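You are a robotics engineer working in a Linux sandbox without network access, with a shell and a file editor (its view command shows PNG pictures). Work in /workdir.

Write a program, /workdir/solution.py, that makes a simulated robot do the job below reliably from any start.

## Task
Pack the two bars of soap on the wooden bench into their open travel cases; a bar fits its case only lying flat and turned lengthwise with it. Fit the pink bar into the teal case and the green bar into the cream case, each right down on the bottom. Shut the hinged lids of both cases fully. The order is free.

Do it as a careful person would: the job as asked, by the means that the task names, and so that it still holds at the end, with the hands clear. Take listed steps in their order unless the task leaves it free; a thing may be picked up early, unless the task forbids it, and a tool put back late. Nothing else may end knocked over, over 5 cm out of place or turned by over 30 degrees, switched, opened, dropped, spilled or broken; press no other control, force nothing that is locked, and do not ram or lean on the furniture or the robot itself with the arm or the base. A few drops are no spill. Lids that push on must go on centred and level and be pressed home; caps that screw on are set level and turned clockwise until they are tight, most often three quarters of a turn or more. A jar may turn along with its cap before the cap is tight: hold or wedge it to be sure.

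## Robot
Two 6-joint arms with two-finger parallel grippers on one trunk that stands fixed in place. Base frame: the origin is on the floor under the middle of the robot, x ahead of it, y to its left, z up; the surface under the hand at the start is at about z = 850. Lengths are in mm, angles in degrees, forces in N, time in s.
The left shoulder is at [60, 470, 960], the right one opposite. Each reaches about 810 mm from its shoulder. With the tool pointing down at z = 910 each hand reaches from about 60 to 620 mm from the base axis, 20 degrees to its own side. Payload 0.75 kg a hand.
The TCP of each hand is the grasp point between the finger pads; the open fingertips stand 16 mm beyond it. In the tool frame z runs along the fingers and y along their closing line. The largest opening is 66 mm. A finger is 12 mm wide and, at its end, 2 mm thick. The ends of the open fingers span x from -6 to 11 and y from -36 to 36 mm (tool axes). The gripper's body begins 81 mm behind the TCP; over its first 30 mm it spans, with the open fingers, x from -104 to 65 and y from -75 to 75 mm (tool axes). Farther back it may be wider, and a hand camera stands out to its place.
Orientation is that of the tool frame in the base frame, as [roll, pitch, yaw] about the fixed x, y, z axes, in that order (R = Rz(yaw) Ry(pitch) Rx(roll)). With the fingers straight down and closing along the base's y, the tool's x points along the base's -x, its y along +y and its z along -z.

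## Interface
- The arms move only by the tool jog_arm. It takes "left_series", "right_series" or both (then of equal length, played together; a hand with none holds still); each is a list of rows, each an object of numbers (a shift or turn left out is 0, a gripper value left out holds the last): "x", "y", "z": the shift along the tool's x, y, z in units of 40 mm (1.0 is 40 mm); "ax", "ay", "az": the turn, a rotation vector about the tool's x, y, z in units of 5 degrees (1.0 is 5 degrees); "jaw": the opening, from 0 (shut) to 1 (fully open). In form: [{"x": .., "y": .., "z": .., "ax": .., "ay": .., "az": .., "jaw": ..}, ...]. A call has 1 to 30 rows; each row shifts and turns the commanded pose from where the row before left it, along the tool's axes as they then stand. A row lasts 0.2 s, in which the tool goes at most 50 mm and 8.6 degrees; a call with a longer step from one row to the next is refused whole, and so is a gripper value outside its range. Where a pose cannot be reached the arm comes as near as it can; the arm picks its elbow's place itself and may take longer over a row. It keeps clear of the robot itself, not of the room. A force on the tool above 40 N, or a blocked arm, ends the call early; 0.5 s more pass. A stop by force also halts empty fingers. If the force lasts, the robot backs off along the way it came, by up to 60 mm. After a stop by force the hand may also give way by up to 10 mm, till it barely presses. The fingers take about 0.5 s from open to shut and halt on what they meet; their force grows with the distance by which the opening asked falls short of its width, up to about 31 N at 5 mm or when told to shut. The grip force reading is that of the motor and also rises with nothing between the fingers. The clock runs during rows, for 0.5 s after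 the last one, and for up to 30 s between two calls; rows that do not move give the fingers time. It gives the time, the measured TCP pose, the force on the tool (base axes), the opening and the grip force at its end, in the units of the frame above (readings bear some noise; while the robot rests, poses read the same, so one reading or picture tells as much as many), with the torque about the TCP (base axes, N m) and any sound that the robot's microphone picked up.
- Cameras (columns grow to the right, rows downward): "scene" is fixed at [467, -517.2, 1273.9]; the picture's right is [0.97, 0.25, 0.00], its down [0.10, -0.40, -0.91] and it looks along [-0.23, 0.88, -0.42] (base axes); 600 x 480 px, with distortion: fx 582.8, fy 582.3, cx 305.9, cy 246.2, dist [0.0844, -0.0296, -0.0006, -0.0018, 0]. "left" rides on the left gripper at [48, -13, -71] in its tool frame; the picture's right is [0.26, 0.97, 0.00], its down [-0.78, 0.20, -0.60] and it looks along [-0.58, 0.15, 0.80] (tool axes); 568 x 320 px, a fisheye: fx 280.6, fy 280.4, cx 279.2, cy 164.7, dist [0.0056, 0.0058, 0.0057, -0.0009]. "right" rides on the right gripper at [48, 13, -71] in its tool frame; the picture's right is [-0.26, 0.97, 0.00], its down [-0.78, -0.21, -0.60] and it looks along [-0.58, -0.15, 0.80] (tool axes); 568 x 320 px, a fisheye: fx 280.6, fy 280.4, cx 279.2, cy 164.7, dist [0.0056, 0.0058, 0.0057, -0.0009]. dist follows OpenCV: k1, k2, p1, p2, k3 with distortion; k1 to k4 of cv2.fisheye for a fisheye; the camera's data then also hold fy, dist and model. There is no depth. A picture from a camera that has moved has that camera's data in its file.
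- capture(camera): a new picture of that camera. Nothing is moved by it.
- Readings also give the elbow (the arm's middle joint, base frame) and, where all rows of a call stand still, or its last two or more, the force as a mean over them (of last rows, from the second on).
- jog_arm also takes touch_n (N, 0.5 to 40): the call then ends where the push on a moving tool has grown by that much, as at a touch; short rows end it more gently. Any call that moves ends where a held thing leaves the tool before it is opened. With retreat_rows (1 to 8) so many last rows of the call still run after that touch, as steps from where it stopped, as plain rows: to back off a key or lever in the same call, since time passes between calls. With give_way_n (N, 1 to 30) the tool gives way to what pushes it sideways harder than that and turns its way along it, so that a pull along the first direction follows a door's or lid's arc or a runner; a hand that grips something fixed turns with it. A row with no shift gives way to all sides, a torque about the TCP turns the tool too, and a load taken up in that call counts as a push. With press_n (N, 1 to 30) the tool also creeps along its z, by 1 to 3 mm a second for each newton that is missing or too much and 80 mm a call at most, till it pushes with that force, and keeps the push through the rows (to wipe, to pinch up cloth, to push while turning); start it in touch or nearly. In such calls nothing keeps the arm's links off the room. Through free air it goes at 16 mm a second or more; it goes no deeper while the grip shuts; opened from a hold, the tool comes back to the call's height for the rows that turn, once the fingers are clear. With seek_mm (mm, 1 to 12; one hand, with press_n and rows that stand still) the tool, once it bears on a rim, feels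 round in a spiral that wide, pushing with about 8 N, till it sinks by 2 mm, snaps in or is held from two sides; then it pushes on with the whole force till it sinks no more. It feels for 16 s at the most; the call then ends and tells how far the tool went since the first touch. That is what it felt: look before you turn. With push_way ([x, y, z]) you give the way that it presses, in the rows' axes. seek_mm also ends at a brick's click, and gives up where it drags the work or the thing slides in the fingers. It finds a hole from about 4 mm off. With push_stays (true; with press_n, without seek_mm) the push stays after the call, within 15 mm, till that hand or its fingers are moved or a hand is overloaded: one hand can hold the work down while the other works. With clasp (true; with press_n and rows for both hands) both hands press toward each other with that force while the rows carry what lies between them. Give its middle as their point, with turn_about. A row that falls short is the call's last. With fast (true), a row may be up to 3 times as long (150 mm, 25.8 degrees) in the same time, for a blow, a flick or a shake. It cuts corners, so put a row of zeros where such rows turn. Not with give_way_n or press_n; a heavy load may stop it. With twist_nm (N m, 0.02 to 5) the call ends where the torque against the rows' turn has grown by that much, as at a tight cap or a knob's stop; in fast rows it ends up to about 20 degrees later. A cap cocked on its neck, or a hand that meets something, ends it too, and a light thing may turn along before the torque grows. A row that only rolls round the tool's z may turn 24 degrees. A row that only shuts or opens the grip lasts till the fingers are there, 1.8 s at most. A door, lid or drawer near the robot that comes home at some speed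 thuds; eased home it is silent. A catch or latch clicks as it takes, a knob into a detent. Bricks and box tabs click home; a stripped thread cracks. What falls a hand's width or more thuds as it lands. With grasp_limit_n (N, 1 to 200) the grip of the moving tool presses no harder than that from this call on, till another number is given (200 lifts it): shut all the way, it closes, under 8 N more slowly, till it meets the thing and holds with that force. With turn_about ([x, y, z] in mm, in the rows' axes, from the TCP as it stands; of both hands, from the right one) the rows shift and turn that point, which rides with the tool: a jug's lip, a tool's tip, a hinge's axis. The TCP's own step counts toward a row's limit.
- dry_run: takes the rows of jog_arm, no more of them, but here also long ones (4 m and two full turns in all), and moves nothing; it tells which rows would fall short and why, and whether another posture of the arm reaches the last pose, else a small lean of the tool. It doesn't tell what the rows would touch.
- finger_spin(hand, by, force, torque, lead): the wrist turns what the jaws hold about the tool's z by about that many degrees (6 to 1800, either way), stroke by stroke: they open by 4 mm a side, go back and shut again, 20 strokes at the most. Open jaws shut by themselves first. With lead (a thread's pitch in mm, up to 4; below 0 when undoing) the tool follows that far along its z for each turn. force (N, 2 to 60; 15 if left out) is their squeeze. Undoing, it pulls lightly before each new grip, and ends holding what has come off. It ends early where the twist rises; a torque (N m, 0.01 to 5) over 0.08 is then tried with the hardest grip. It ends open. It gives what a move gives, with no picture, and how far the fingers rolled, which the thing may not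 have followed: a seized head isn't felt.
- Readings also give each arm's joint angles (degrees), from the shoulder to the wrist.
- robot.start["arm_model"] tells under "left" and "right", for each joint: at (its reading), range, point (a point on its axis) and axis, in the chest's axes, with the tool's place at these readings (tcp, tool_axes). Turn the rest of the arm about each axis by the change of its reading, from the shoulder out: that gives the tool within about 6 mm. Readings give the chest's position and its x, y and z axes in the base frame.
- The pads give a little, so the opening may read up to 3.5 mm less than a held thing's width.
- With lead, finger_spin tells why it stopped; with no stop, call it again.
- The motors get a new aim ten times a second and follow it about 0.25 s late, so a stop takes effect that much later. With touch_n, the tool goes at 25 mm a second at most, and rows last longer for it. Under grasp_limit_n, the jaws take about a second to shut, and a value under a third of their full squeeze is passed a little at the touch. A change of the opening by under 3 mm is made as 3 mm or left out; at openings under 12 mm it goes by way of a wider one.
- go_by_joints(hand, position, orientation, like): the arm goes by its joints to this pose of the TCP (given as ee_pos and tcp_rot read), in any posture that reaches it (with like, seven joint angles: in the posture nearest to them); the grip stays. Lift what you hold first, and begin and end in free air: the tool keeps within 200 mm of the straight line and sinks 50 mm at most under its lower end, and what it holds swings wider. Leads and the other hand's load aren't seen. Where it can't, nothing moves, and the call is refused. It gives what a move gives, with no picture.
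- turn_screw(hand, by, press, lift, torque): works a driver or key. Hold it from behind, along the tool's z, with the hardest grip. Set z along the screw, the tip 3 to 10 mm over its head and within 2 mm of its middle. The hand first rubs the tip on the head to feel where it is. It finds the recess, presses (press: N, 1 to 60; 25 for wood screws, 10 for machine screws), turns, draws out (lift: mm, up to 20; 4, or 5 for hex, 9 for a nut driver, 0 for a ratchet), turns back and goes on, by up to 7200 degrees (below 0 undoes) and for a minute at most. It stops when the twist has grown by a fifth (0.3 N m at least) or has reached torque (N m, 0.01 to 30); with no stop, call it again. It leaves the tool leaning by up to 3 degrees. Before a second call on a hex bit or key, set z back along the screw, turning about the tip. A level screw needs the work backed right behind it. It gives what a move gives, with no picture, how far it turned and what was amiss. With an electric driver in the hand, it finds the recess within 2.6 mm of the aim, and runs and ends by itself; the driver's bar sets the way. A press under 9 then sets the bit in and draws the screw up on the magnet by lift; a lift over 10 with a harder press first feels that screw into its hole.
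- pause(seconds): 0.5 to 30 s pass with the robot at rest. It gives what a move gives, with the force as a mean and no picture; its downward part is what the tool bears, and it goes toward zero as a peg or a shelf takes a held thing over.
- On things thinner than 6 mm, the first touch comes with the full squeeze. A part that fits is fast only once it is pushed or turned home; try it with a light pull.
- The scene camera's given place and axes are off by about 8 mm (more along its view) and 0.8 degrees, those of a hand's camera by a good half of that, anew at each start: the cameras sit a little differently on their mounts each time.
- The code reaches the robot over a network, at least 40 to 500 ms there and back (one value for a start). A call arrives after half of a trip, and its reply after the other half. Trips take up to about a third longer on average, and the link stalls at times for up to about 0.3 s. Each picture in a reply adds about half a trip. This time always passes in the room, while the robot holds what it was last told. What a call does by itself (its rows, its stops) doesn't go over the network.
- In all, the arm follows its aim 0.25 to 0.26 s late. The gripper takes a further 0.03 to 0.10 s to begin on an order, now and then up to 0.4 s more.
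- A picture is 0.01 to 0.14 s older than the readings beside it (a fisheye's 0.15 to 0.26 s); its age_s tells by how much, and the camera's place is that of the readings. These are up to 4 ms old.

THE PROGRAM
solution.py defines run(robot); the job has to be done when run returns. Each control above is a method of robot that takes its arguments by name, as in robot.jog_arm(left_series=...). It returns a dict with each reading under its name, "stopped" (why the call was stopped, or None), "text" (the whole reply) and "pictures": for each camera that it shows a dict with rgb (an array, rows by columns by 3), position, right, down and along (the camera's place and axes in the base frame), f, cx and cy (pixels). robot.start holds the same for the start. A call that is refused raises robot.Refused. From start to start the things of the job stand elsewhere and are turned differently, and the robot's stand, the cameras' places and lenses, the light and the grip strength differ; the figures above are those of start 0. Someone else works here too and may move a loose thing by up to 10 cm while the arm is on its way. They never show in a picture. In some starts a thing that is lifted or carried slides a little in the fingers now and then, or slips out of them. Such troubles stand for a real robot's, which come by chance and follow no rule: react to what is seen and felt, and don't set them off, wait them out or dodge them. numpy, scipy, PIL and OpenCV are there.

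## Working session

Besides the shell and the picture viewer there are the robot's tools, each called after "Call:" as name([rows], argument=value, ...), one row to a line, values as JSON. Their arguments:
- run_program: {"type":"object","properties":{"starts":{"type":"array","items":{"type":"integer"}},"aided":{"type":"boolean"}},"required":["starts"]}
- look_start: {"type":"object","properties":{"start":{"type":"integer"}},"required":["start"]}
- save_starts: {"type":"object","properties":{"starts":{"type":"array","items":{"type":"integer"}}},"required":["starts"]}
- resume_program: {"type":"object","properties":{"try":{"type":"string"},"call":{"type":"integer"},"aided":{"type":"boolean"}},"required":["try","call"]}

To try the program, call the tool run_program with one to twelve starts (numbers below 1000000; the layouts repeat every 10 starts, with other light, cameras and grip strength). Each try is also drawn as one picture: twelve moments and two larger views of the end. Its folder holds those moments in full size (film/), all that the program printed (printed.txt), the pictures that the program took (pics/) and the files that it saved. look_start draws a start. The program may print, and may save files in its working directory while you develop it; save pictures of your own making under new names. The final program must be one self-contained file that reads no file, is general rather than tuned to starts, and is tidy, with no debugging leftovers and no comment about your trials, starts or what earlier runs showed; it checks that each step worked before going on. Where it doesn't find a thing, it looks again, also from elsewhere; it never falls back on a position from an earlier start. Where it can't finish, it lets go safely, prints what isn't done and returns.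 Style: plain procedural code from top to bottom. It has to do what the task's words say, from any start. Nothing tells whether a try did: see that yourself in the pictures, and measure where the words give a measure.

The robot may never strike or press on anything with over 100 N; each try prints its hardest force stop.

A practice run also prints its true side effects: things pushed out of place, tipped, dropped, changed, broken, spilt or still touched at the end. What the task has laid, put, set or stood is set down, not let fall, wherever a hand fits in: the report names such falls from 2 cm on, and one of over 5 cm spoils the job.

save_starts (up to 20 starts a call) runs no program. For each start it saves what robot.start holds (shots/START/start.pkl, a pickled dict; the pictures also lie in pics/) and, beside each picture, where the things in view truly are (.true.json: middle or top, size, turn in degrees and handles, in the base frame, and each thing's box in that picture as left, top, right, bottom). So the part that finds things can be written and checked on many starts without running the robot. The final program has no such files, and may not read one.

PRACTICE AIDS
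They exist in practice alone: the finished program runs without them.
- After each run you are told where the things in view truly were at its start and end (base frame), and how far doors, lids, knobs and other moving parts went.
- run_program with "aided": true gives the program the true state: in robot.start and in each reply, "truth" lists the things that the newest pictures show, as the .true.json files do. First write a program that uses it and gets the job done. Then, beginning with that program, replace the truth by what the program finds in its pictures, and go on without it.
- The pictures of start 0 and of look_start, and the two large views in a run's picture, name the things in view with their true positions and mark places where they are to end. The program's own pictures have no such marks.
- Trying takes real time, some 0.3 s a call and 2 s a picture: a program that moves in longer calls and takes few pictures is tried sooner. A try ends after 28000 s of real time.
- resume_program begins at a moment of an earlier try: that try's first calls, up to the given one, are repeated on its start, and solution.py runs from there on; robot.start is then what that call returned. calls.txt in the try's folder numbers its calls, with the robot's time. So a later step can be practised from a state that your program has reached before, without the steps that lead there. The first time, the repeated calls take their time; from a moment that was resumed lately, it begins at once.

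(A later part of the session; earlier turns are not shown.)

```bash
cd /workdir && cat src/p1_base.py src/p2_vision.py
```

```text
"""Packs two bars of soap into their travel cases and shuts the lids.

The arms are soft and their readings are a few degrees off, so everything is measured with
the hand cameras: outlines of the bars, cases and fingers are fitted to each picture, and one
Kalman filter keeps the places of the things together with the errors of both arms.
Lengths are in mm and angles in degrees; a pose is a 4 x 4 matrix.
"""
import itertools
from functools import partial
from types import SimpleNamespace

import cv2
import numpy as np
from numpy.linalg import inv, norm
from scipy.spatial.transform import Rotation

PAIRS = (("pink bar", "teal case"), ("green bar", "cream case"))
BENCH = 850.0
WORK_AREA = np.array([[200.0, -480.0], [640.0, 620.0]])
# The top view of the work area: the size of its cells, and their places (rows go with y).
CELL, MAP_HEIGHT = 3.0, BENCH + 20
MAP_GRID = np.stack(np.broadcast_arrays(*np.meshgrid(*[np.arange(*ends, CELL) for ends in WORK_AREA.T]), MAP_HEIGHT), -1)

# A bar's frame lies in its middle, a case's in the middle of its underside; x runs lengthwise, the hinge is at +y.
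BAR_HALF = np.array([39.0, 25.0, 13.0])
CASE_HALF = np.array([47.0, 32.0, 15.0])
CASE_FLOOR, CASE_RIM = 4.0, 30.0
HINGE = np.array([0.0, 32.0, 31.0])
LID_THICKNESS, LID_OPEN = 7.6, 125.0

FULL_GAP = 66.0
FINGERTIP = np.array([3.5, 0.0, 16.7])
WRIST = np.array([0.0, 0.0, -200.0])
EASY_STRETCH = 580.0
DOWN = np.diag([-1.0, 1.0, -1.0, 1.0])
JOINTS = [0, 1, 3, 4, 5, 6]
# How far each joint stops from its aim when it comes from above and from below.
JOINT_LAG = np.array([[0.12, 2.15, 0.77, 0.12, 0.23, 0.2], [-0.13, 0.2, -0.04, -0.12, -0.25, -0.18]])


# ---------------------------------------------------------------- geometry

def frame(shift=(0, 0, 0), turn=(0, 0, 0)):
    """The pose with this origin and this rotation vector."""
    pose = np.eye(4)
    pose[:3, :3] = cv2.Rodrigues(np.radians(np.array(turn, float)))[0]
    pose[:3, 3] = shift
    return pose


def raised(pose, height):
    return frame((0, 0, height)) @ pose


def turn_of(pose):
    return Rotation.from_matrix(pose[:3, :3]).as_rotvec(degrees=True)


def yaw_of(pose):
    return np.degrees(np.arctan2(pose[1, 0], pose[0, 0]))


def apply(pose, points):
    return np.asarray(points, float) @ pose[:3, :3].T + pose[:3, 3]


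def unit(vectors):
    return vectors / (norm(vectors, axis=-1, keepdims=True) + 1e-12)


def rounded_box(low, high, radius, steps):
    """Points on the corners of a box with rounded edges."""
    low, high = np.array(low, float), np.array(high, float)
    a, b = np.meshgrid(*[np.linspace(0, np.pi / 2, steps)] * 2)
    corner = np.stack([np.cos(a) * np.cos(b), np.sin(a) * np.cos(b), np.sin(b)], -1).reshape(-1, 3)
    corner = (high - low) / 2 + radius * (corner - 1)
    return np.vstack([(low + high) / 2 + corner * s for s in itertools.product((1, -1), repeat=3)])


def case_ring(inset, height):
    """Points round the wall of a case, so far in from its outside."""
    angle = np.radians(np.linspace(0, 90, 7))
    radius = 14.4 - inset
    corner = CASE_HALF[:2] - 14.4 + radius * np.c_[np.cos(angle), np.sin(angle)]
    ring = np.vstack([corner * s for s in itertools.product((1, -1), repeat=2)])
    return np.c_[ring, np.full(len(ring), height)]


def lid_frame(angle):
    return frame(HINGE, (-angle, 0, 0))


def finger_parts(gap):
    """The two wedges, then the two knuckles behind them, as convex parts in the tool frame."""
    wedge = [[-1.5, -0.1, 16.7], [8.6, -0.1, 16.7], [-1.5, 1.8, 16.7], [8.6, 1.8, 16.7],
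             [-17.5, 4.2, -30], [18.3, 6.2, -30], [-17.5, 20.8, -30], [18.3, 20.8, -30]]
    knuckle = [[x, y, z] for y in (5, 29) for x, z in ((-18, -30), (25, -44), (29, -52), (24, -80), (-35, -80))]
    return [(np.array(part) + [0, gap / 2, 0]) * [1, side, 1] for part in (wedge, knuckle) for side in (1, -1)]


BAR_SHAPE = rounded_box(-BAR_HALF, BAR_HALF, 10.5, 6)
CASE_SHAPE = np.vstack([case_ring(*ring) for ring in ((0, 29), (0, 7), (0.9, 3.6), (3.2, 1.1), (7, 0))])
CASE_MOUTH = case_ring(3, 29)
LID_SHAPE = rounded_box((-47, -64, 0.5), (47, 0, LID_THICKNESS), 3, 4)
TAB_SHAPE = rounded_box((-12, -73, 1.5), (12, -60, 4.7), 0.7, 2)
SEAT = frame((0, 0, CASE_FLOOR + BAR_HALF[2]))
# Frames on a bar's broad top and on its two long sides, with z pointing out.
FACES = [frame(turn=(roll, 0, 0)) @ frame((0, 0, BAR_HALF[1 if roll else 2])) for roll in (0, 90, -90)]


# ---------------------------------------------------------------- arms and their kinematics

def make_arm(start, hand, slots):
    model = start["arm_model"][hand]
    side = 1 if hand == "left" else -1
    chest = np.array(start["chest position"])
    tool = frame(chest + model["tcp"])
    tool[:3, :3] = Rotation.from_matrix(np.transpose(model["tool_axes"])).as_matrix()
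    mount = frame((48, -12.6 * side, -70.5), (0, 0, 90 - 14.83 * side)) @ frame(turn=(-36.62, 0, 0))
    points = chest + np.array(model["point"])[JOINTS]
    limits = np.array(model["range"], float)[JOINTS] + [6, -6]
    limits[3], limits[4, 0] = (-80, 80), 15
    arm = SimpleNamespace(
        hand=hand, side=side, slots=slots, tool=tool, mount=mount, points=points, shoulder=points[1],
        axes=unit(np.array(model["axis"])[JOINTS]), at=np.array(model["at"])[JOINTS],
        limits=limits, lag=JOINT_LAG.copy(), rising=np.zeros(6, int),
        aim=None, load=None, load_width=0.0, parked=False, calibrated=False, asked_gap=None, heard="")
    read(arm, start)
    return arm


def forward(arm, joints):
    """The tool's pose at these joint angles, and its change per degree of each joint."""
    pose, points, axes = np.eye(4), [], []
    for point, axis, angle in zip(arm.points, arm.axes, joints - arm.at):
        points.append(apply(pose, point))
        axes.append(pose[:3, :3] @ axis)
        step = frame(turn=axis * angle)
        step[:3, 3] = point - step[:3, :3] @ point
        pose = pose @ step
    pose = pose @ arm.tool
    return pose, np.hstack([np.radians(np.cross(axes, pose[:3, 3] - points)), axes]).T


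def inverse(arm, goal, joints):
    """The joint angles near the given ones that reach a pose, or None."""
    weight = np.array([1, 1, 1, 3.5, 3.5, 3.5])
    for _ in range(30):
        pose, jacobian = forward(arm, joints)
        error = weight * np.r_[goal[:3, 3] - pose[:3, 3], turn_of(goal @ inv(pose))]
        if norm(error) < 0.01:
            return joints
        jacobian = jacobian * weight[:, None]
        step = np.linalg.solve(jacobian.T @ jacobian + 0.002 * np.eye(6), jacobian.T @ error)
        joints = joints + step * min(1, 20 / np.abs(step).max())
    return None


def read(arm, reply):
    """Takes over the arm's readings; the pose reads finer than the joints do."""
    pose = frame(reply[arm.hand + "_ee_pos"])
    pose[:3, :3] = Rotation.from_euler("xyz", reply[arm.hand + "_tcp_rot"], degrees=True).as_matrix()
    coarse = np.array(reply[arm.hand + "_joint angles"])[JOINTS]
    fine = inverse(arm, pose, coarse)
    arm.joints = coarse if fine is None else fine
    arm.gap = reply[arm.hand + "_finger_gap"]


# ---------------------------------------------------------------- what is known of arms and things

def make_thing(name, slots):
    """A thing without an anchor is not found yet, lost or, if it is a bar that is done, packed.
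    Once handled, a bar may lie anyhow, and a case may hold its bar and have its lid at any angle."""
    return SimpleNamespace(name=name, is_case="case" in name, slots=slots, anchor=None, last_place=None,
                           holder=None, handled=False, done=False)


def make_world(robot):
    """The filter's state holds, in this order: the error of a single picture (pose and edge
    offset); for each arm the errors of its joints, its base and its camera mount; and for
    each thing a shift and a turn from its anchor pose and the angle of its lid."""
    slots = iter(np.split(np.arange(72), np.cumsum([7, 15, 15, 7, 7, 7, 7])))
    world = SimpleNamespace(robot=robot, state=np.zeros(72), covariance=np.zeros((72, 72)), blur=next(slots))
    world.arms = [make_arm(robot.start, hand, next(slots)) for hand in ("left", "right")]
    world.things = {name: make_thing(name, next(slots)) for pair in PAIRS for name in pair}
    for bar, case in PAIRS:
        world.things[bar].case = world.things[case]
    world.fingers = make_thing("fingers", next(slots))
    world.fingers.anchor = np.eye(4)
    world.bare = np.zeros(MAP_GRID.shape[:2], np.float32)
    for arm in world.arms:
        loosen(world, arm.slots, [1, 0.7, 0.7, 3, 3, 3, 2, 2, 3, 2.6, 2.6, 5, 0.3, 0.3, 0.3])
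    return world


def loosen(world, slots, spread):
    world.covariance[slots, slots] += np.square(spread)


def restart(world, slots, spread):
    world.state[slots] = 0
    world.covariance[slots] = 0
    world.covariance[:, slots] = 0
    loosen(world, slots, spread)


def set_thing(world, thing, anchor, spread, lid=0.0, holder=None):
    """Forgets where a thing was and starts from this pose (in the tool frame, if it is held)."""
    thing.anchor, thing.holder = anchor, holder
    restart(world, thing.slots, spread)
    world.state[thing.slots[6]] = lid


def lose(thing, place):
    thing.anchor, thing.holder, thing.last_place = None, None, place


def is_lost(thing):
    return thing.anchor is None and (thing.is_case or not thing.done)


def tool_pose(arm, state, joints=None):
    """Where the tool truly is at these joint readings."""
    error = state[arm.slots]
    return frame(error[6:9]) @ forward(arm, (arm.joints if joints is None else joints) + error[:6])[0]


def camera_mount(arm, state):
    error = state[arm.slots]
    return arm.mount @ frame(error[9:12], error[12:])


def camera_pose(arm, state):
    return tool_pose(arm, state) @ camera_mount(arm, state)


def own_pose(thing, state):
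    """A thing's pose in the base frame or, if it is held, in the tool frame."""
    change = state[thing.slots]
    return thing.anchor @ frame(change[:3], change[3:6])


def lid_angle(thing, state):
    return state[thing.slots[6]]


def place_of(world, thing):
    return own_pose(thing, world.state)[:3, 3]


def apart(world, thing, other):
    return norm((place_of(world, thing) - place_of(world, other))[:2])


def standing_things(world):
    return [thing for thing in world.things.values() if thing.anchor is not None and thing.holder is None]


# ---------------------------------------------------------------- outlines in pictures

def project(picture, points):
    """Fisheye pixels of points in the camera's frame."""
    radius = norm(points[..., :2], axis=-1) + 1e-9
    angle = np.arctan2(radius, points[..., 2])
    scale = angle * np.polyval([*picture["dist"][::-1], 1], angle ** 2) / radius
    return points[..., :2] * scale[..., None] * [picture["f"], picture["fy"]] + [picture["cx"], picture["cy"]]


def outline(picture, pose, vertices):
    """Evenly spaced points on the outline of a convex part, their pixels and outward normals."""
    seen = apply(pose, vertices)
    ahead = unit(unit(seen).mean(0))
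    across = unit(np.cross([0.1, 1, 0], ahead))
    flat = seen @ np.c_[across, np.cross(ahead, across)] / np.maximum(seen @ ahead, 1)[:, None]
    order = cv2.convexHull(np.float32(1000 * flat), returnPoints=False)[:, 0]
    corners = vertices[np.r_[order, order[0]]]
    length = np.r_[0, np.cumsum(norm(np.diff(project(picture, apply(pose, corners)), axis=0), axis=1))]
    spots = np.linspace(0, length[-1], int(np.clip(length[-1] / 3, 8, 300)), endpoint=False) + 0.2
    points, onward = [np.stack([np.interp(s, length, c) for c in corners.T], 1) for s in (spots, spots + 0.1)]
    pixels = project(picture, apply(pose, points))
    normals = unit(project(picture, apply(pose, onward)) - pixels)[:, ::-1] * [1, -1]
    return points, pixels, normals * np.sign(np.sum((pixels - pixels.mean(0)) * normals))


def parts_of(thing, arm):
    """The convex parts of a thing, each with whether it turns with the lid."""
    if thing.name == "fingers":
        return [(part, False) for part in finger_parts(arm.gap)]
    if thing.is_case:
        return [(CASE_SHAPE, False), (LID_SHAPE, True), (TAB_SHAPE, True)]
    return [(BAR_SHAPE, False)]


def placed_parts(thing, pose, lid):
    return [apply(pose @ lid_frame(lid) if hinged else pose, part) for part, hinged in parts_of(thing, None)]


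def seen_from(arm, thing, state):
    """A thing's pose in the frame of this arm's camera."""
    carried = thing.holder is arm or thing.name == "fingers"
    return inv(camera_mount(arm, state) if carried else camera_pose(arm, state)) @ own_pose(thing, state)


def outlines(view, thing, state):
    pose = seen_from(view.arm, thing, state)
    lid = pose @ lid_frame(lid_angle(thing, state))
    return [outline(view.picture, lid if hinged else pose, part) for part, hinged in parts_of(thing, view.arm)]


def cover(view, shapes, margin):
    """The mask of the pixels within so many pixels of any of these outlines."""
    mask = np.zeros(view.rgb.shape[:2], np.uint8)
    for _, pixels, _ in shapes:
        polygon = np.int32(np.round(pixels * 8))
        cv2.fillPoly(mask, [polygon], 1, shift=3)
        if margin:
            cv2.polylines(mask, [polygon], True, 1, 2 * margin, shift=3)
    return mask


def masked(mask, pixels):
    columns, rows = np.int32(np.clip(np.round(pixels), 0, np.array(mask.shape[::-1]) - 1)).T
    return mask[rows, columns] > 0


def sample(image, pixels):
    pixels = np.float32(pixels)
    return cv2.remap(image, pixels[..., 0], pixels[..., 1], cv2.INTER_LINEAR)


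def make_view(arm, picture):
    rgb = cv2.GaussianBlur(np.float32(picture["rgb"]), (0, 0), 0.6)
    return SimpleNamespace(arm=arm, picture=picture, rgb=rgb)


def hidden_from(world, view, thing):
    """The pixels where a thing's outline cannot be trusted to show."""
    others = [] if thing is world.fingers else [world.fingers]
    if thing.holder is None and thing is not world.fingers:
        others += [other for other in standing_things(world) if other is not thing]
    if view.arm.load not in (None, thing):
        others.append(view.arm.load)
    mask = np.zeros(view.rgb.shape[:2], np.uint8)
    for other in others:
        shapes = outlines(view, other, world.state)
        if other.is_case and not thing.is_case and apart(world, thing, other) < 60:
            # A bar in or on a case shows through its mouth, and in front of the inside of its lid.
            pose = seen_from(view.arm, other, world.state)
            mask |= cover(view, shapes[:1], 0) & ~cover(view, [outline(view.picture, pose, CASE_MOUTH)], 0)
            if inv(pose @ lid_frame(lid_angle(other, world.state)))[2, 3] > 0:
                mask |= cover(view, shapes[1:], 2)
        else:
            mask |= cover(view, shapes, 4)
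    mask[:3] = mask[-3:] = mask[:, :3] = mask[:, -3:] = 1
    return mask


# Weights of log red, green and blue that are higher inside a thing than outside, and the least step.
CONTRAST = {
    "pink bar": ((0.4, -1.4, 1), 0.09), "green bar": ((-0.8, 1.2, -0.3), 0.1), "teal case": ((-1, 1, 0), 0.2),
    "cream case": ((-1, 0, 1), 0.05), "mouth": ((-0.3, -0.4, -0.3), 0.1), "fingers": ((-0.3, -0.4, -0.3), 0.4)}


def find_edges(view, pixels, normals, reach, kind):
    """How far along each normal the edge lies, or NaN where there is none."""
    weights, least = CONTRAST[kind]
    steps = np.arange(-reach - 2.5, reach + 2.6, 0.5)
    line = pixels[:, None] + normals[:, None] * steps[:, None]
    along = normals[:, None, ::-1] * [1, -1]
    colours = np.mean([sample(view.rgb, line + k * along) for k in (-1, 0, 1)], 0)
    contrast = np.log(colours + 8) @ weights
    fall = contrast[:, 2:-8] - contrast[:, 8:-2]
    # Cream is cooler than the wood, but warmer than most else that may lie behind it.
    strength = np.maximum(fall, -fall - 0.03) if kind == "cream case" else fall
    best = np.argmax(strength * (1 - 0.4 * (steps[5:-5] / reach) ** 2), 1)
    rows = np.arange(len(pixels))
    window = rows[:, None], best[:, None] + np.arange(11)
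    if kind == "cream case":
        profile = -contrast[window] * np.sign(fall[rows, best])[:, None]
    else:
        profile = np.einsum("nsc,nc->ns", colours[window], colours[window][:, -1] - colours[window][:, 0])
    slope = np.maximum(np.diff(profile), 0) ** 2 + 1e-12
    offset = steps[best + 5] + slope @ np.arange(-2.25, 2.3, 0.5) / slope.sum(1)
    return np.where(strength[rows, best] > least, offset, np.nan)


def match_edges(view, thing, state, hidden, reach):
    """Pairs the visible points of a thing's outline with edges of the picture."""
    shapes = outlines(view, thing, state)
    masks = [cover(view, [shape], 0) for shape in shapes]
    lines = [(shape, hinged, thing.name, masks[:i] + masks[i + 1:])
             for i, (shape, (_, hinged)) in enumerate(zip(shapes, parts_of(thing, view.arm)))]
    if thing.name == "cream case" and not thing.handled:
        pose = seen_from(view.arm, thing, state)
        mouth = outline(view.picture, pose, CASE_MOUTH)
        outward = np.sign(mouth[0]) * np.maximum(np.abs(mouth[0]) - (CASE_HALF - 14.4), 0) * [1, 1, 0]
        near = np.sum(outward * (inv(pose)[:3, 3] - mouth[0]), 1) > 0
        lines.append(([column[near] for column in mouth], False, "mouth", masks[1:]))
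    found = []
    for (points, pixels, normals), hinged, kind, others in lines:
        free = ~masked(np.maximum.reduce([hidden, *others]), pixels + 2.5 * normals) & ~masked(hidden, pixels)
        if kind == "fingers":
            free &= points[:, 2] > -15
        if free.any():
            offsets = find_edges(view, pixels[free], normals[free], reach, kind)
            found.append(np.c_[points[free], np.full(free.sum(), hinged), pixels[free], normals[free], offsets])
    table = np.vstack(found) if found else np.zeros((0, 9))
    return SimpleNamespace(points=table[:, :3], hinged=table[:, 3:4] > 0, pixels=table[:, 4:6], normals=table[:, 6:8],
                           offsets=table[:, 8], in_view=1 - masked(hidden, np.vstack([shape[1] for shape in shapes])).mean())


def edge_errors(world, view, thing, state, edges):
    """How far the edges lie outside the outline that this state predicts, in pixels."""
    blur = state[world.blur]
    pose = seen_from(view.arm, thing, state) @ frame(blur[:3], blur[3:6])
    points = np.where(edges.hinged, apply(lid_frame(lid_angle(thing, state)), edges.points), edges.points)
    moved = project(view.picture, apply(pose, points)) - edges.pixels
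    return edges.offsets - np.sum(moved * edges.normals, 1) - blur[6]


def fit(world, view, thing, guess=None, reaches=(8, 6, 4, 3, 2)):
    """One iterated Kalman update from a thing's outline; the world itself is left as it is.

    The result tells how many outline points were in view, which share of them lie on an edge,
    and how surprising the new state is."""
    restart(world, world.blur, [0.2, 0.2, 0.2, 0.15, 0.15, 0.15, 0.3])
    slots = np.r_[world.blur, view.arm.slots, thing.slots]
    state = world.state if guess is None else guess
    hidden = hidden_from(world, view, thing)
    cross = world.covariance[:, slots]
    for reach in reaches:
        edges = match_edges(view, thing, state, hidden, reach)
        found = np.isfinite(edges.offsets)
        if found.sum() < 12:
            return SimpleNamespace(in_view=edges.in_view, count=len(found), support=0.0, surprise=0.0)
        errors = edge_errors(world, view, thing, state, edges)[found]
        nudged = [edge_errors(world, view, thing, state + 0.01 * (np.arange(len(state)) == i), edges)[found] for i in slots]
        jacobian = (errors[:, None] - np.transpose(nudged)) / 0.01
        target = errors + jacobian @ (state - world.state)[slots]
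        for scale in (reach / 2, reach / 4, reach / 4):
            weighted = jacobian.T / (1 + (errors / scale) ** 2) / max(1, reach / 3)
            gain = inv(np.eye(len(slots)) + weighted @ jacobian @ cross[slots]) @ weighted
            pull = gain @ target
            state = world.state + cross @ pull
            errors = target - jacobian @ cross[slots] @ pull
    return SimpleNamespace(
        state=state, covariance=world.covariance - cross @ gain @ jacobian @ cross.T, in_view=edges.in_view, count=len(found),
        support=np.sum(np.abs(errors) < 1.2) / len(found), surprise=np.sqrt(abs(pull @ cross[slots] @ pull)))


def accept(world, result):
    world.state = result.state
    world.covariance = (result.covariance + result.covariance.T) / 2


def calibrate_camera(world, view):
    """Finds how the camera sits on the hand from the outline of the fingers."""
    result = fit(world, view, world.fingers, reaches=(30, 25, 20, 12, 8, 5, 3, 2, 2))
    view.arm.calibrated = result.support > 0.6
    if view.arm.calibrated:
        accept(world, result)
```

```bash
cd /workdir && cat src/p3_find.py
```

```text
# ---------------------------------------------------------------- finding things by their colour

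WIDE_REACHES = (20, 14, 10, 6, 4, 3, 2)


def ramp(values, zero, one):
    return np.clip((values - zero) / (one - zero), 0, 1)


def colour_map(logs, name):
    """How much each pixel looks like the thing, from 0 to 1, by its colour against the wood's."""
    red, green, blue = np.moveaxis(logs, -1, 0)
    warm, yellow = red - green, green - blue
    if name == "pink bar":
        return ramp(0.4 * warm - yellow, 0.15, 0.3) * ramp(warm, -0.15, -0.05)
    if name == "green bar":
        return ramp(warm, -0.2, -0.35) * ramp(yellow, -0.2, -0.1) * ramp(green, -0.4, -0.1)
    if name == "teal case":
        return ramp(warm, -0.25, -0.4) * ramp(yellow, -0.08, -0.18) * ramp(yellow, -0.6, -0.48)
    return ramp(warm + yellow, -0.05, -0.17) * ramp(yellow, -0.3, -0.2) * ramp(warm, -0.3, -0.2) * ramp(green, -1.2, -0.8)


def map_cells(points, eye):
    """Where points fall on the top view when they are seen from the eye."""
    flat = eye[:2] + (points[..., :2] - eye[:2]) * (eye[2] - MAP_HEIGHT) / np.maximum(eye[2] - points[..., 2:], 15)
    return (flat - WORK_AREA[0]) / CELL


def map_pixels(world, view):
    """The pixel of each cell of the top view, and which pixels are clear of the hand and its load."""
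    in_hand = [world.fingers] + [view.arm.load] * (view.arm.load is not None)
    clear = 1 - cover(view, [shape for part in in_hand for shape in outlines(view, part, world.state)], 3)
    return project(view.picture, apply(inv(camera_pose(view.arm, world.state)), MAP_GRID)), clear


def against_wood(view, pixels, clear):
    """The picture's log colours less those of the bench's wood."""
    logs = np.log(cv2.GaussianBlur(view.rgb, (0, 0), 0.8) + 4)
    bench = sample(logs, pixels)[sample(np.float32(clear), pixels) > 0.99]
    warm, yellow = -np.diff(bench).T
    wood = bench[(warm > 0) & (warm < 0.5) & (yellow > 0.1)]
    return logs - np.median(wood if len(wood) > 100 else logs.reshape(-1, 3), 0)


def filling(view, thing, state, colour, hidden):
    """How much more of the thing's colour there is inside its outline than just outside."""
    shapes = outlines(view, thing, state)
    inside, around = cover(view, shapes, 0), cover(view, shapes, 8) - cover(view, shapes, 2)
    return cv2.mean(colour, inside * (1 - hidden))[0] - cv2.mean(colour, around * (1 - hidden))[0]


def postures(thing):
    """The ways in which a thing may stand: its pose over a spot of the bench, and its lid's angle."""
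    if thing.is_case:
        return [(np.eye(4), lid) for lid in ((LID_OPEN, 90, 55, 25, 0) if thing.handled else (LID_OPEN,))]
    rests = [(13, 0, 0)] + [(26, 0, 20), (26, 0, -20), (27, 30, 0), (27, -30, 0), (25, 90, 0), (43, 0, 0)] * thing.handled
    return [(frame((0, 0, height), (roll, pitch, 0)), 0) for height, roll, pitch in rests]


def guesses(world, view, thing, posture, lid, colour, visible):
    """The poses at which a thing's silhouette matches its colour in the top view best."""
    eye = camera_pose(view.arm, world.state)[:3, 3]
    blobs = cv2.GaussianBlur(colour * visible, (0, 0), 6)
    peaks = np.argwhere((blobs == cv2.dilate(blobs, np.ones((15, 15)))) & (blobs > 0.3))
    half, play = 36, 14
    padded = np.pad(np.where(visible, colour, np.float32(0.4)), half + play, constant_values=0.4)
    found = []
    for row, column in sorted(peaks, key=lambda peak: -blobs[tuple(peak)])[:12]:
        patch = padded[row:row + 2 * (half + play) + 1, column:column + 2 * (half + play) + 1]
        place = np.r_[MAP_GRID[row, column, :2], BENCH]
        if thing.anchor is not None and norm(place - place_of(world, thing)) > 170:
            continue
        for yaw in range(0, 360 if thing.is_case else 180, 10):
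            pose = frame(place, (0, 0, yaw)) @ posture
            shapes = [map_cells(points, eye) for points in placed_parts(thing, pose, lid)]
            middle = np.vstack(shapes).mean(0)
            inside = np.zeros((2 * half + 1,) * 2, np.uint8)
            for shape in shapes:
                cv2.fillConvexPoly(inside, cv2.convexHull(np.int32(np.round(shape - middle + half))), 1)
            around = cv2.dilate(inside, cv2.getStructuringElement(cv2.MORPH_ELLIPSE, (9, 9))) - inside
            template = np.float32(inside / inside.sum() - around / max(around.sum(), 1))
            _, score, _, best = cv2.minMaxLoc(cv2.matchTemplate(patch, template, cv2.TM_CCORR))
            pose[:2, 3] += CELL * (np.array(best) - play + [column, row] - middle)
            found.append((score, pose))
    distinct = []
    for score, pose in sorted(found, key=lambda guess: -guess[0]):
        alike = [norm((pose - other)[:3, 3]) < 15 and norm(turn_of(inv(other) @ pose)) < 25 for other in distinct]
        if score > 0.3 and len(distinct) < (3 if thing.handled else 5) and not any(alike):
            distinct.append(pose)
    return distinct


def convincing(thing, result):
    return (result.count >= 25 and result.support > (0.53 if thing.is_case else 0.7)
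            and result.surprise < min(4 + result.count / 25, 10 * result.support - 2))


def trial_of(world):
    return SimpleNamespace(**{**vars(world), "state": world.state.copy(), "covariance": world.covariance.copy()})


def track(world, view, thing):
    """The best fit of a thing near where it is expected; in doubt it is also fitted as if it had been nudged."""
    results = [fit(world, view, thing)]
    if results[0].support < 0.8 or results[0].surprise > 4:
        results.append(fit(world, view, thing, reaches=WIDE_REACHES))
        if results[0].in_view > 0.6 and thing.holder is None:
            trial = trial_of(world)
            loosen(trial, thing.slots, [8, 8, 0, 0, 0, 5, 5 * thing.is_case])
            results.append(fit(trial, view, thing, reaches=WIDE_REACHES))
    scores = [convincing(thing, result) + result.support - 0.03 * result.surprise - doubt
              for result, doubt in zip(results, (0, 0.03, 0.1))]
    return results[np.argmax(scores)]


def search(world, view, thing, least_support=0.0):
    """Looks for a thing all over the picture, and tells whether it is there."""
    pixels, clear = map_pixels(world, view)
    logs = against_wood(view, pixels, clear)
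    names = next(pair for pair in PAIRS if thing.name in pair) if thing.is_case and thing.handled else [thing.name]
    colour = np.float32(np.max([colour_map(logs, name) for name in names], 0))
    top_view = sample(colour, pixels), sample(np.float32(clear), pixels) > 0.99
    starts = [(pose, lid) for posture, lid in postures(thing) for pose in guesses(world, view, thing, posture, lid, *top_view)]
    spread = [40, 40, 0, 0, 0, 20, 2 * thing.is_case]
    if thing.handled:
        spread = [40, 40, 0, 0, 0, 20, 8] if thing.is_case else [10, 10, 10, 8, 8, 8, 0]
    anchor, trials = thing.anchor, []
    for pose, lid in starts:
        trial = trial_of(world)
        set_thing(trial, thing, pose, spread, lid)
        result = fit(trial, view, thing)
        if convincing(thing, result) and result.in_view > 0.6 and result.support > least_support:
            fill = filling(view, thing, result.state, colour, hidden_from(trial, view, thing))
            if fill + result.support > 1.7:
                trials.append((result.support + fill, result, pose, seen_from(view.arm, thing, result.state)))
    thing.anchor = anchor
    if not trials:
        return False
    _, result, pose, seen = max(trials, key=lambda trial: trial[0])
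    if anchor is not None:
        # It may be the arm that is off, and not the thing that has moved.
        change = inv(thing.anchor) @ camera_pose(view.arm, world.state) @ seen
        if not thing.is_case and change[0, 0] < 0:
            change = change @ frame(turn=(0, 0, 180))
        guess = world.state.copy()
        guess[thing.slots[:6]] = np.r_[change[:3, 3], turn_of(change)]
        unmoved = fit(world, view, thing, guess, reaches=(4, 4, 3, 2))
        if convincing(thing, unmoved) and unmoved.surprise < 3.5:
            accept(world, unmoved)
            return True
    thing.anchor = pose
    accept(world, result)
    return True


def note_bare_wood(world, view):
    pixels, clear = map_pixels(world, view)
    eye = camera_pose(view.arm, world.state)[:3, 3]
    visible = (sample(np.float32(clear), pixels) > 0.99) & (norm(MAP_GRID - eye, axis=-1) < 2 * (eye[2] - BENCH))
    tint = np.abs(np.diff(sample(against_wood(view, pixels, clear), pixels))).max(-1)
    world.bare[visible] = tint[visible] < 0.13


def follow(world, view, thing):
    """Updates a thing from a picture and tells whether it shows there.
    A thing that should be in plain view and is not is lost."""
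    if thing.anchor is None:
        return is_lost(thing) and search(world, view, thing)
    if thing.holder is not None:
        # A held bar may slide and turn between the pads.
        axes = np.abs(own_pose(thing, world.state)[:3, :3].T)
        loosen(world, thing.slots[:6], np.r_[axes @ [4, 0.5, 5], axes @ [1, 6, 1]])
    result = track(world, view, thing)
    found = convincing(thing, result)
    doubtful = result.support < 0.7 and result.in_view > 0.6 if found else result.in_view > 0.25
    if doubtful and thing.holder is None and search(world, view, thing, found * (result.support + 0.1)):
        return True
    if found:
        accept(world, result)
    elif thing.holder is None and result.in_view > 0.7 and result.support < 0.4:
        lose(thing, place_of(world, thing))
    return found


def observe(world, arm):
    """Takes a picture, updates all that it shows, and returns the things that were seen."""
    view = make_view(arm, world.robot.capture(camera=arm.hand)["pictures"][arm.hand])
    if not arm.calibrated and arm.gap > FULL_GAP - 2:
        calibrate_camera(world, view)
    # What is harder to make out comes later, when more of what might mislead is accounted for.
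    things = sorted(world.things.values(), key=lambda thing: (
        thing.holder is None, thing.anchor is None, thing.handled and not thing.is_case, "cream" in thing.name))
    seen = [thing for thing in things if follow(world, view, thing)]
    note_bare_wood(world, view)
    return seen
```

```bash
cd /workdir && cat src/p4_move.py
```

```text
# ---------------------------------------------------------------- keeping clear

CLUTTER = 36.0


def block(shape):
    """Points 10 mm apart or less that fill a shape's bounding box."""
    sides = [np.linspace(low, high, int((high - low) / 10) + 2) for low, high in zip(shape.min(0), shape.max(0))]
    return np.array(list(itertools.product(*sides)))


def body_of(world, thing):
    """Points all over a bar, or a case and its lid."""
    pose = own_pose(thing, world.state)
    lid = pose @ lid_frame(lid_angle(thing, world.state))
    return np.vstack([apply(lid if hinged else pose, block(part)) for part, hinged in parts_of(thing, None)])


def obstacles(world, *ignored):
    things = [thing for thing in standing_things(world) if not any(thing is other for other in ignored)]
    return np.vstack([np.zeros((0, 3))] + [body_of(world, thing) for thing in things])


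def hand_boxes(gap, load=None):
    """Boxes (pose in the tool frame, half size) round the body, the camera, the fingers and a held bar."""
    spans = [((-125, -75, -200), (65, 75, -81)), ((25, -38, -110), (85, 38, -58))]
    levels = (17, 11, 4, -4, -14, -28, -48, -81)
    for side, (tip, top) in itertools.product((1, -1), zip(levels, levels[1:])):
        back, front, thick = [np.interp(top, [-81, -48, -30, 17], sizes) for sizes in ([-35, -28, -18, -3], [30, 30, 19, 9], [42, 30, 21, 2])]
        spans.append(((back, side * gap / 2, top), (front, side * (gap / 2 + thick), tip)))
    boxes = [(frame(np.add(low, high) / 2), np.abs(np.subtract(high, low)) / 2) for low, high in spans]
    return boxes + ([] if load is None else [(load, BAR_HALF)])


def corners(pose, boxes):
    signs = np.array(list(itertools.product((1, -1), repeat=3)))
    return np.vstack([apply(pose @ middle, signs * half) for middle, half in boxes])


def lowest(pose, boxes):
    return corners(pose, boxes)[:, 2].min()


def clearance(pose, boxes, points):
    """The hand's distance from the points, and its body's from clutter and from the back of the bench."""
    outside = [np.maximum(np.abs(apply(inv(pose @ middle), points)) - half, 0) for middle, half in boxes]
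    gap = norm(outside, axis=-1).min(initial=np.inf)
    body = corners(pose, boxes[:2])
    back = np.maximum(WORK_AREA[1, 0] + 25 - body[:, 0], body[:, 2] - BENCH - 200)
    return min(gap, body[:, 2].min() - BENCH - CLUTTER + 10, back.min())


def stretch_of(arm, pose):
    """The wrist's distance from the shoulder."""
    return norm(apply(pose, WRIST) - arm.shoulder)


def slack_of(arm, joints):
    """How far the joints are from their limits."""
    return np.min((joints[:, None] - arm.limits) * [1, -1])


def solve(world, arm, pose):
    """The joint readings at which the tool truly has this pose, or None if it is out of easy reach."""
    error = world.state[arm.slots]
    swing = [np.degrees(np.arctan2(*(apply(p, WRIST) - arm.shoulder)[1::-1])) for p in (arm.tool, pose)]
    seed = arm.at.copy()
    seed[0] += (swing[1] - swing[0]) * arm.axes[0, 2]
    seed[5] += (yaw_of(pose) - yaw_of(arm.tool) - swing[1] + swing[0]) * arm.axes[5, 2]
    if stretch_of(arm, pose) > EASY_STRETCH + 23:
        return None
    joints = inverse(arm, frame(-error[6:9]) @ pose, seed)
    if joints is None:
        return None
    joints = (joints - error[:6] + 180) % 360 - 180
    return joints if slack_of(arm, joints) > 0 else None


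def line(world, arm, goal, detour=np.zeros((2, 3)), pace=25):
    """Tool poses from here to the goal joints, eased at both ends.
    The detour is how far the way is swung out just after its start, and just before its end."""
    start, end = [tool_pose(arm, world.state, joints)[:3, 3] for joints in (arm.joints, goal)]
    length = max(norm(end - start) + 2 * norm(detour[1]), 3.5 * np.abs(goal - arm.joints).max())
    poses = []
    for part in (1 - np.cos(np.linspace(0, np.pi, int(1.5 * length / pace) + 3)[1:])) / 2:
        pose = tool_pose(arm, world.state, arm.joints + part * (goal - arm.joints))
        swing = [np.interp(6 * part, [0, 1, 5, 6], [0, *shifts, 0]) for shifts in np.transpose(detour)]
        pose[:3, 3] = start + part * (end - start) + swing
        poses.append(pose)
    return poses


def joint_path(world, arm, poses):
    error, joints, path = world.state[arm.slots], arm.joints, []
    for pose in poses:
        joints = inverse(arm, frame(-error[6:9]) @ pose, joints + error[:6])
        if joints is None:
            return None
        joints = joints - error[:6]
        path.append(joints)
    return path


def ring(distances, spacing):
    """Level shifts: none, and then these distances in all directions."""
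    headings = np.radians(range(0, 360, spacing))
    return [np.zeros(3)] + [far * np.array([np.cos(heading), np.sin(heading), 0]) for far in distances for heading in headings]


def front_edge(world):
    """The x at which the bench's wood begins."""
    wood = world.bare.mean(0)
    return MAP_GRID[0, np.argmax(wood >= 0.85 * wood.max()), 0]


def route(world, arm, goal):
    """The joint path to a pose with the least detour that keeps clear of everything, or None.
    In case it slips, a held bar goes round things rather than over them, and keeps off the bench's edge."""
    joints = solve(world, arm, goal)
    if joints is None:
        return None
    here = tool_pose(arm, world.state)
    boxes, points = hand_boxes(arm.gap, arm.load and own_pose(arm.load, world.state)), obstacles(world)
    floor = min(BENCH + CLUTTER + 5, lowest(here, boxes), lowest(goal, boxes))
    points = points[points[:, 2] > floor - 8]
    front = min(here[0, 3] - 10, goal[0, 3] - 10, front_edge(world) + 38) if arm.load else -np.inf
    tightest = min(clearance(pose, boxes, points) for pose in (here, goal))
    detours = [(early * aside, aside) for aside in ring((40, 70, 100, 135), 20) for early in (0, 0.5, 1)]
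    detours += [(aside + (0, 0, up),) * 2 for aside in ring((50, 100), 90) for up in (25, 60, 110)]
    weights = np.array([1, 1, 12 if arm.load else 2])
    for detour, margin in sorted(itertools.product(detours, (20, 10)), key=lambda way: norm(weights * way[0]) - 15 * way[1]):
        poses = []
        for pose in line(world, arm, joints, detour, pace=25 if arm.load else 35):
            poses.append(raised(pose, max(floor - lowest(pose, boxes), 0)))
            near = min(norm((pose - end)[:3, 3]) for end in (here, goal))
            if pose[0, 3] < front or clearance(poses[-1], boxes, points) < min(margin, 0.8 * tightest + 0.1 * near):
                break
        else:
            path = joint_path(world, arm, poses)
            if path:
                return path
    return None


# ---------------------------------------------------------------- moving

def lag_scale(arm, joints):
    """The shoulder's lag grows with the arm's stretch."""
    stretch = norm((apply(forward(arm, joints)[0], (0, 0, -120)) - arm.shoulder)[:2])
    return np.array([1, stretch / 420, 1, 1, 1, 1])


def anchor_aim(world, arm):
    """Jogs are steps from the commanded pose, so that is set afresh wherever it is not known."""
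    here = forward(arm, arm.joints)[0]
    arm.aim = raised(here, 10)
    angles = Rotation.from_matrix(here[:3, :3]).as_euler("xyz", degrees=True)
    try:
        read(arm, world.robot.go_by_joints(hand=arm.hand, position=arm.aim[:3, 3].tolist(), orientation=angles.tolist()))
    except world.robot.Refused:
        arm.aim = here


def jog(world, arm, rows):
    """Runs rows and then lets the arm come to rest; tells whether they all ran.
    A bar that has left the fingers is lost."""
    rows = rows + [{}]
    for first in range(0, len(rows), 30):
        try:
            reply = world.robot.jog_arm(**{arm.hand + "_series": rows[first:first + 30]})
        except world.robot.Refused:
            arm.aim = None
            return False
        read(arm, reply)
        arm.heard += str(reply.get("heard", ""))
        if arm.load and (arm.gap < arm.load_width - 8 or "left the tool" in str(reply["stopped"])):
            let_go(world, arm)
        if reply["stopped"]:
            arm.aim = None
            return False
    return True


def let_go(world, arm):
    bar, arm.load = arm.load, None
    lose(bar, np.r_[tool_pose(arm, world.state)[:2, 3], BENCH])


def drive(world, arm, path, learn=True):
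    """Follows a joint path, each joint aimed past its friction; in free air the friction is learnt."""
    if arm.aim is None:
        anchor_aim(world, arm)
    rows, start, last = [], arm.joints, arm.joints
    for joints in path:
        moved = np.abs(joints - last) > 0.04
        arm.rising = np.where(moved, joints > last, arm.rising)
        last = np.where(moved, joints, last)
        aim = forward(arm, joints - arm.lag[arm.rising, range(6)] * lag_scale(arm, joints))[0]
        whole = inv(arm.aim) @ aim
        count = int(max(norm(whole[:3, 3]) / 48, norm(turn_of(whole)) / 8.3)) + 1
        marks = [frame(whole[:3, 3] * k / count, turn_of(whole) * k / count) for k in range(count + 1)]
        for before, after in zip(marks, marks[1:]):
            step = inv(before) @ after
            rows.append(dict(zip(("x", "y", "z", "ax", "ay", "az"), np.r_[step[:3, 3] / 40, turn_of(step) / 5].tolist())))
        arm.aim = aim
    ran = jog(world, arm, rows)
    swing = min(0.2 + np.abs(arm.joints - start).max() / 30, 2)
    loosen(world, arm.slots[:6], np.sqrt(swing) * np.array([0.04, 0.04, 0.04, 0.12, 0.12, 0.12]))
    if ran and learn:
        arm.lag[arm.rising, range(6)] += 0.5 * (arm.joints - path[-1]) / lag_scale(arm, path[-1])
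        arm.lag = np.clip(arm.lag, JOINT_LAG - 0.8, JOINT_LAG + 0.8)
    return ran


def miss(world, arm, goal):
    """How far the fingertips are from where the goal pose has them."""
    return apply(tool_pose(arm, world.state), FINGERTIP) - apply(goal, FINGERTIP)


def step(world, arm, goal, pace=20, learn=True):
    """Goes straight toward a pose, once; tells whether nothing stopped it."""
    joints = solve(world, arm, goal)
    path = joints is not None and joint_path(world, arm, line(world, arm, joints, pace=pace))
    return bool(path) and drive(world, arm, path, learn)


def move(world, arm, goal, pace=20, within=4.0):
    """Goes straight to a pose and corrects; tells whether the tool got there."""
    for _ in range(4):
        if norm(miss(world, arm, goal)) < within or not step(world, arm, goal, pace):
            break
    return norm(miss(world, arm, goal)) < within + 2


def travel(world, arm, goal):
    """Goes to a pose by a clear way; tells whether the tool got there.
    At full stretch the joints' friction alone can stop a move, so it is taken up again."""
    load = arm.load
    for _ in range(3):
        path = route(world, arm, goal) if arm.load is load else None
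        if path is None:
            return False
        arm.parked = False
        if drive(world, arm, path):
            return move(world, arm, goal, within=5)
    return False


def descend(world, arm, goal, height, up=(0, 0, 1)):
    """Goes down to so far above a pose, provided that the tool is over it."""
    here = tool_pose(arm, world.state)
    if norm(np.cross((goal - here)[:3, 3], up)) > 10 or norm(turn_of(goal @ inv(here))) > 10:
        return False
    return move(world, arm, frame(height * np.array(up)) @ goal, pace=8, within=4 if height > 4 else 2.5)


def withdraw(world, arm, height):
    """Takes the fingertips up to this height over the bench, and inward if the arm is too short."""
    here = tool_pose(arm, world.state)
    rise = BENCH + height - apply(here, FINGERTIP)[2]
    inward = unit((arm.shoulder - here[:3, 3]) * [1, 1, 0])
    goals = [frame(back * inward) @ raised(here, rise) for back in (0, 10, 20, 35, 50)]
    goals = [goal for goal in goals if solve(world, arm, goal) is not None]
    return rise < 3 or bool(goals) and step(world, arm, goals[0], pace=12)


def set_gap(world, arm, gap):
    if gap != arm.asked_gap:
        arm.asked_gap = gap
        jog(world, arm, [{"jaw": min(gap / FULL_GAP, 1.0)}, {}])


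def facing(arm, point, tilt, swing):
    """The tool's orientation with the camera toward the shoulder, swung about the vertical and tilted outward."""
    heading = np.degrees(np.arctan2(*(np.asarray(point) - arm.shoulder)[1::-1]))
    return frame(turn=(0, 0, heading)) @ frame(turn=(0, -tilt, 0)) @ frame(turn=(0, 0, swing)) @ DOWN


def placed(orientation, tool_point, point):
    """The pose with this orientation that brings a point of the tool frame to a point of the room."""
    pose = orientation.copy()
    pose[:3, 3] = point - orientation[:3, :3] @ tool_point
    return pose


def park(world, arm):
    spot = np.array([290.0, 450.0 * arm.side, BENCH + 230])
    arm.parked = arm.parked or travel(world, arm, placed(facing(arm, spot, 0, 0), FINGERTIP, spot))
    return arm.parked


def use(world, arm):
    """Gets the other arm out of the way."""
    return all(park(world, other) for other in world.arms if other is not arm)


def look_at(world, arm, point, distance, swing=0, orientation=None):
    """Brings a point between the open fingers in the picture and observes; returns what was seen."""
    eye = arm.mount[:3, 3]
    orientations = [] if orientation is None else [orientation]
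    orientations += [facing(arm, point, tilt, turn) for turn in (swing, 0) for tilt in (0, 10, 20, 30, 40)]
    boxes, points = hand_boxes(arm.gap), obstacles(world)
    for orientation, farther in itertools.product(orientations, (0, 25, 50)):
        pose = placed(orientation, eye + (distance + farther) * unit([0, 0, 24] - eye), point)
        clear = lowest(pose, boxes) > BENCH + CLUTTER + 5 and clearance(pose, boxes, points) > 15
        if clear and stretch_of(arm, pose) < EASY_STRETCH + 15 and travel(world, arm, pose):
            return observe(world, arm)
    return []


def inspect(world, arm, thing, orientation=None, swing=0):
    """Looks closely at a thing, from other sides too if need be; if no look shows it, it is lost."""
    for view in ((190, swing, orientation), (220, swing + 45), (220, swing - 45)):
        if thing.anchor is None:
            return False
        middle = (0, 15 * (lid_angle(thing, world.state) > 60), 25) if thing.is_case else (0, 0, 0)
        middle = apply(own_pose(thing, world.state), middle)
        if thing in look_at(world, arm, middle, *view):
            return True
    lose(thing, middle)
    return False


def nearest_arm(world, point):
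    return min(world.arms, key=lambda arm: norm(arm.shoulder - point) + 120 * arm.parked)


def locate(world, things):
    """Looks for those of the things that are lost: where they last were, and then all over the bench."""
    views = []
    for thing in things:
        if thing.last_place is not None:
            arm = nearest_arm(world, thing.last_place)
            views += [([thing], arm, thing.last_place, *view) for view in ((270, 0), (340, 45), (340, -45))]
    for (x, swing), arm, y in itertools.product(((370, 0), (300, 35), (450, -35)), world.arms[::-1], (330, 150, 0)):
        views.append((things, arm, np.array([x, y * arm.side, BENCH]), 380, swing))
    for wanted, arm, point, distance, swing in views:
        if any(map(is_lost, wanted)) and use(world, arm):
            look_at(world, arm, point, distance, swing)
    return not any(map(is_lost, things))
```

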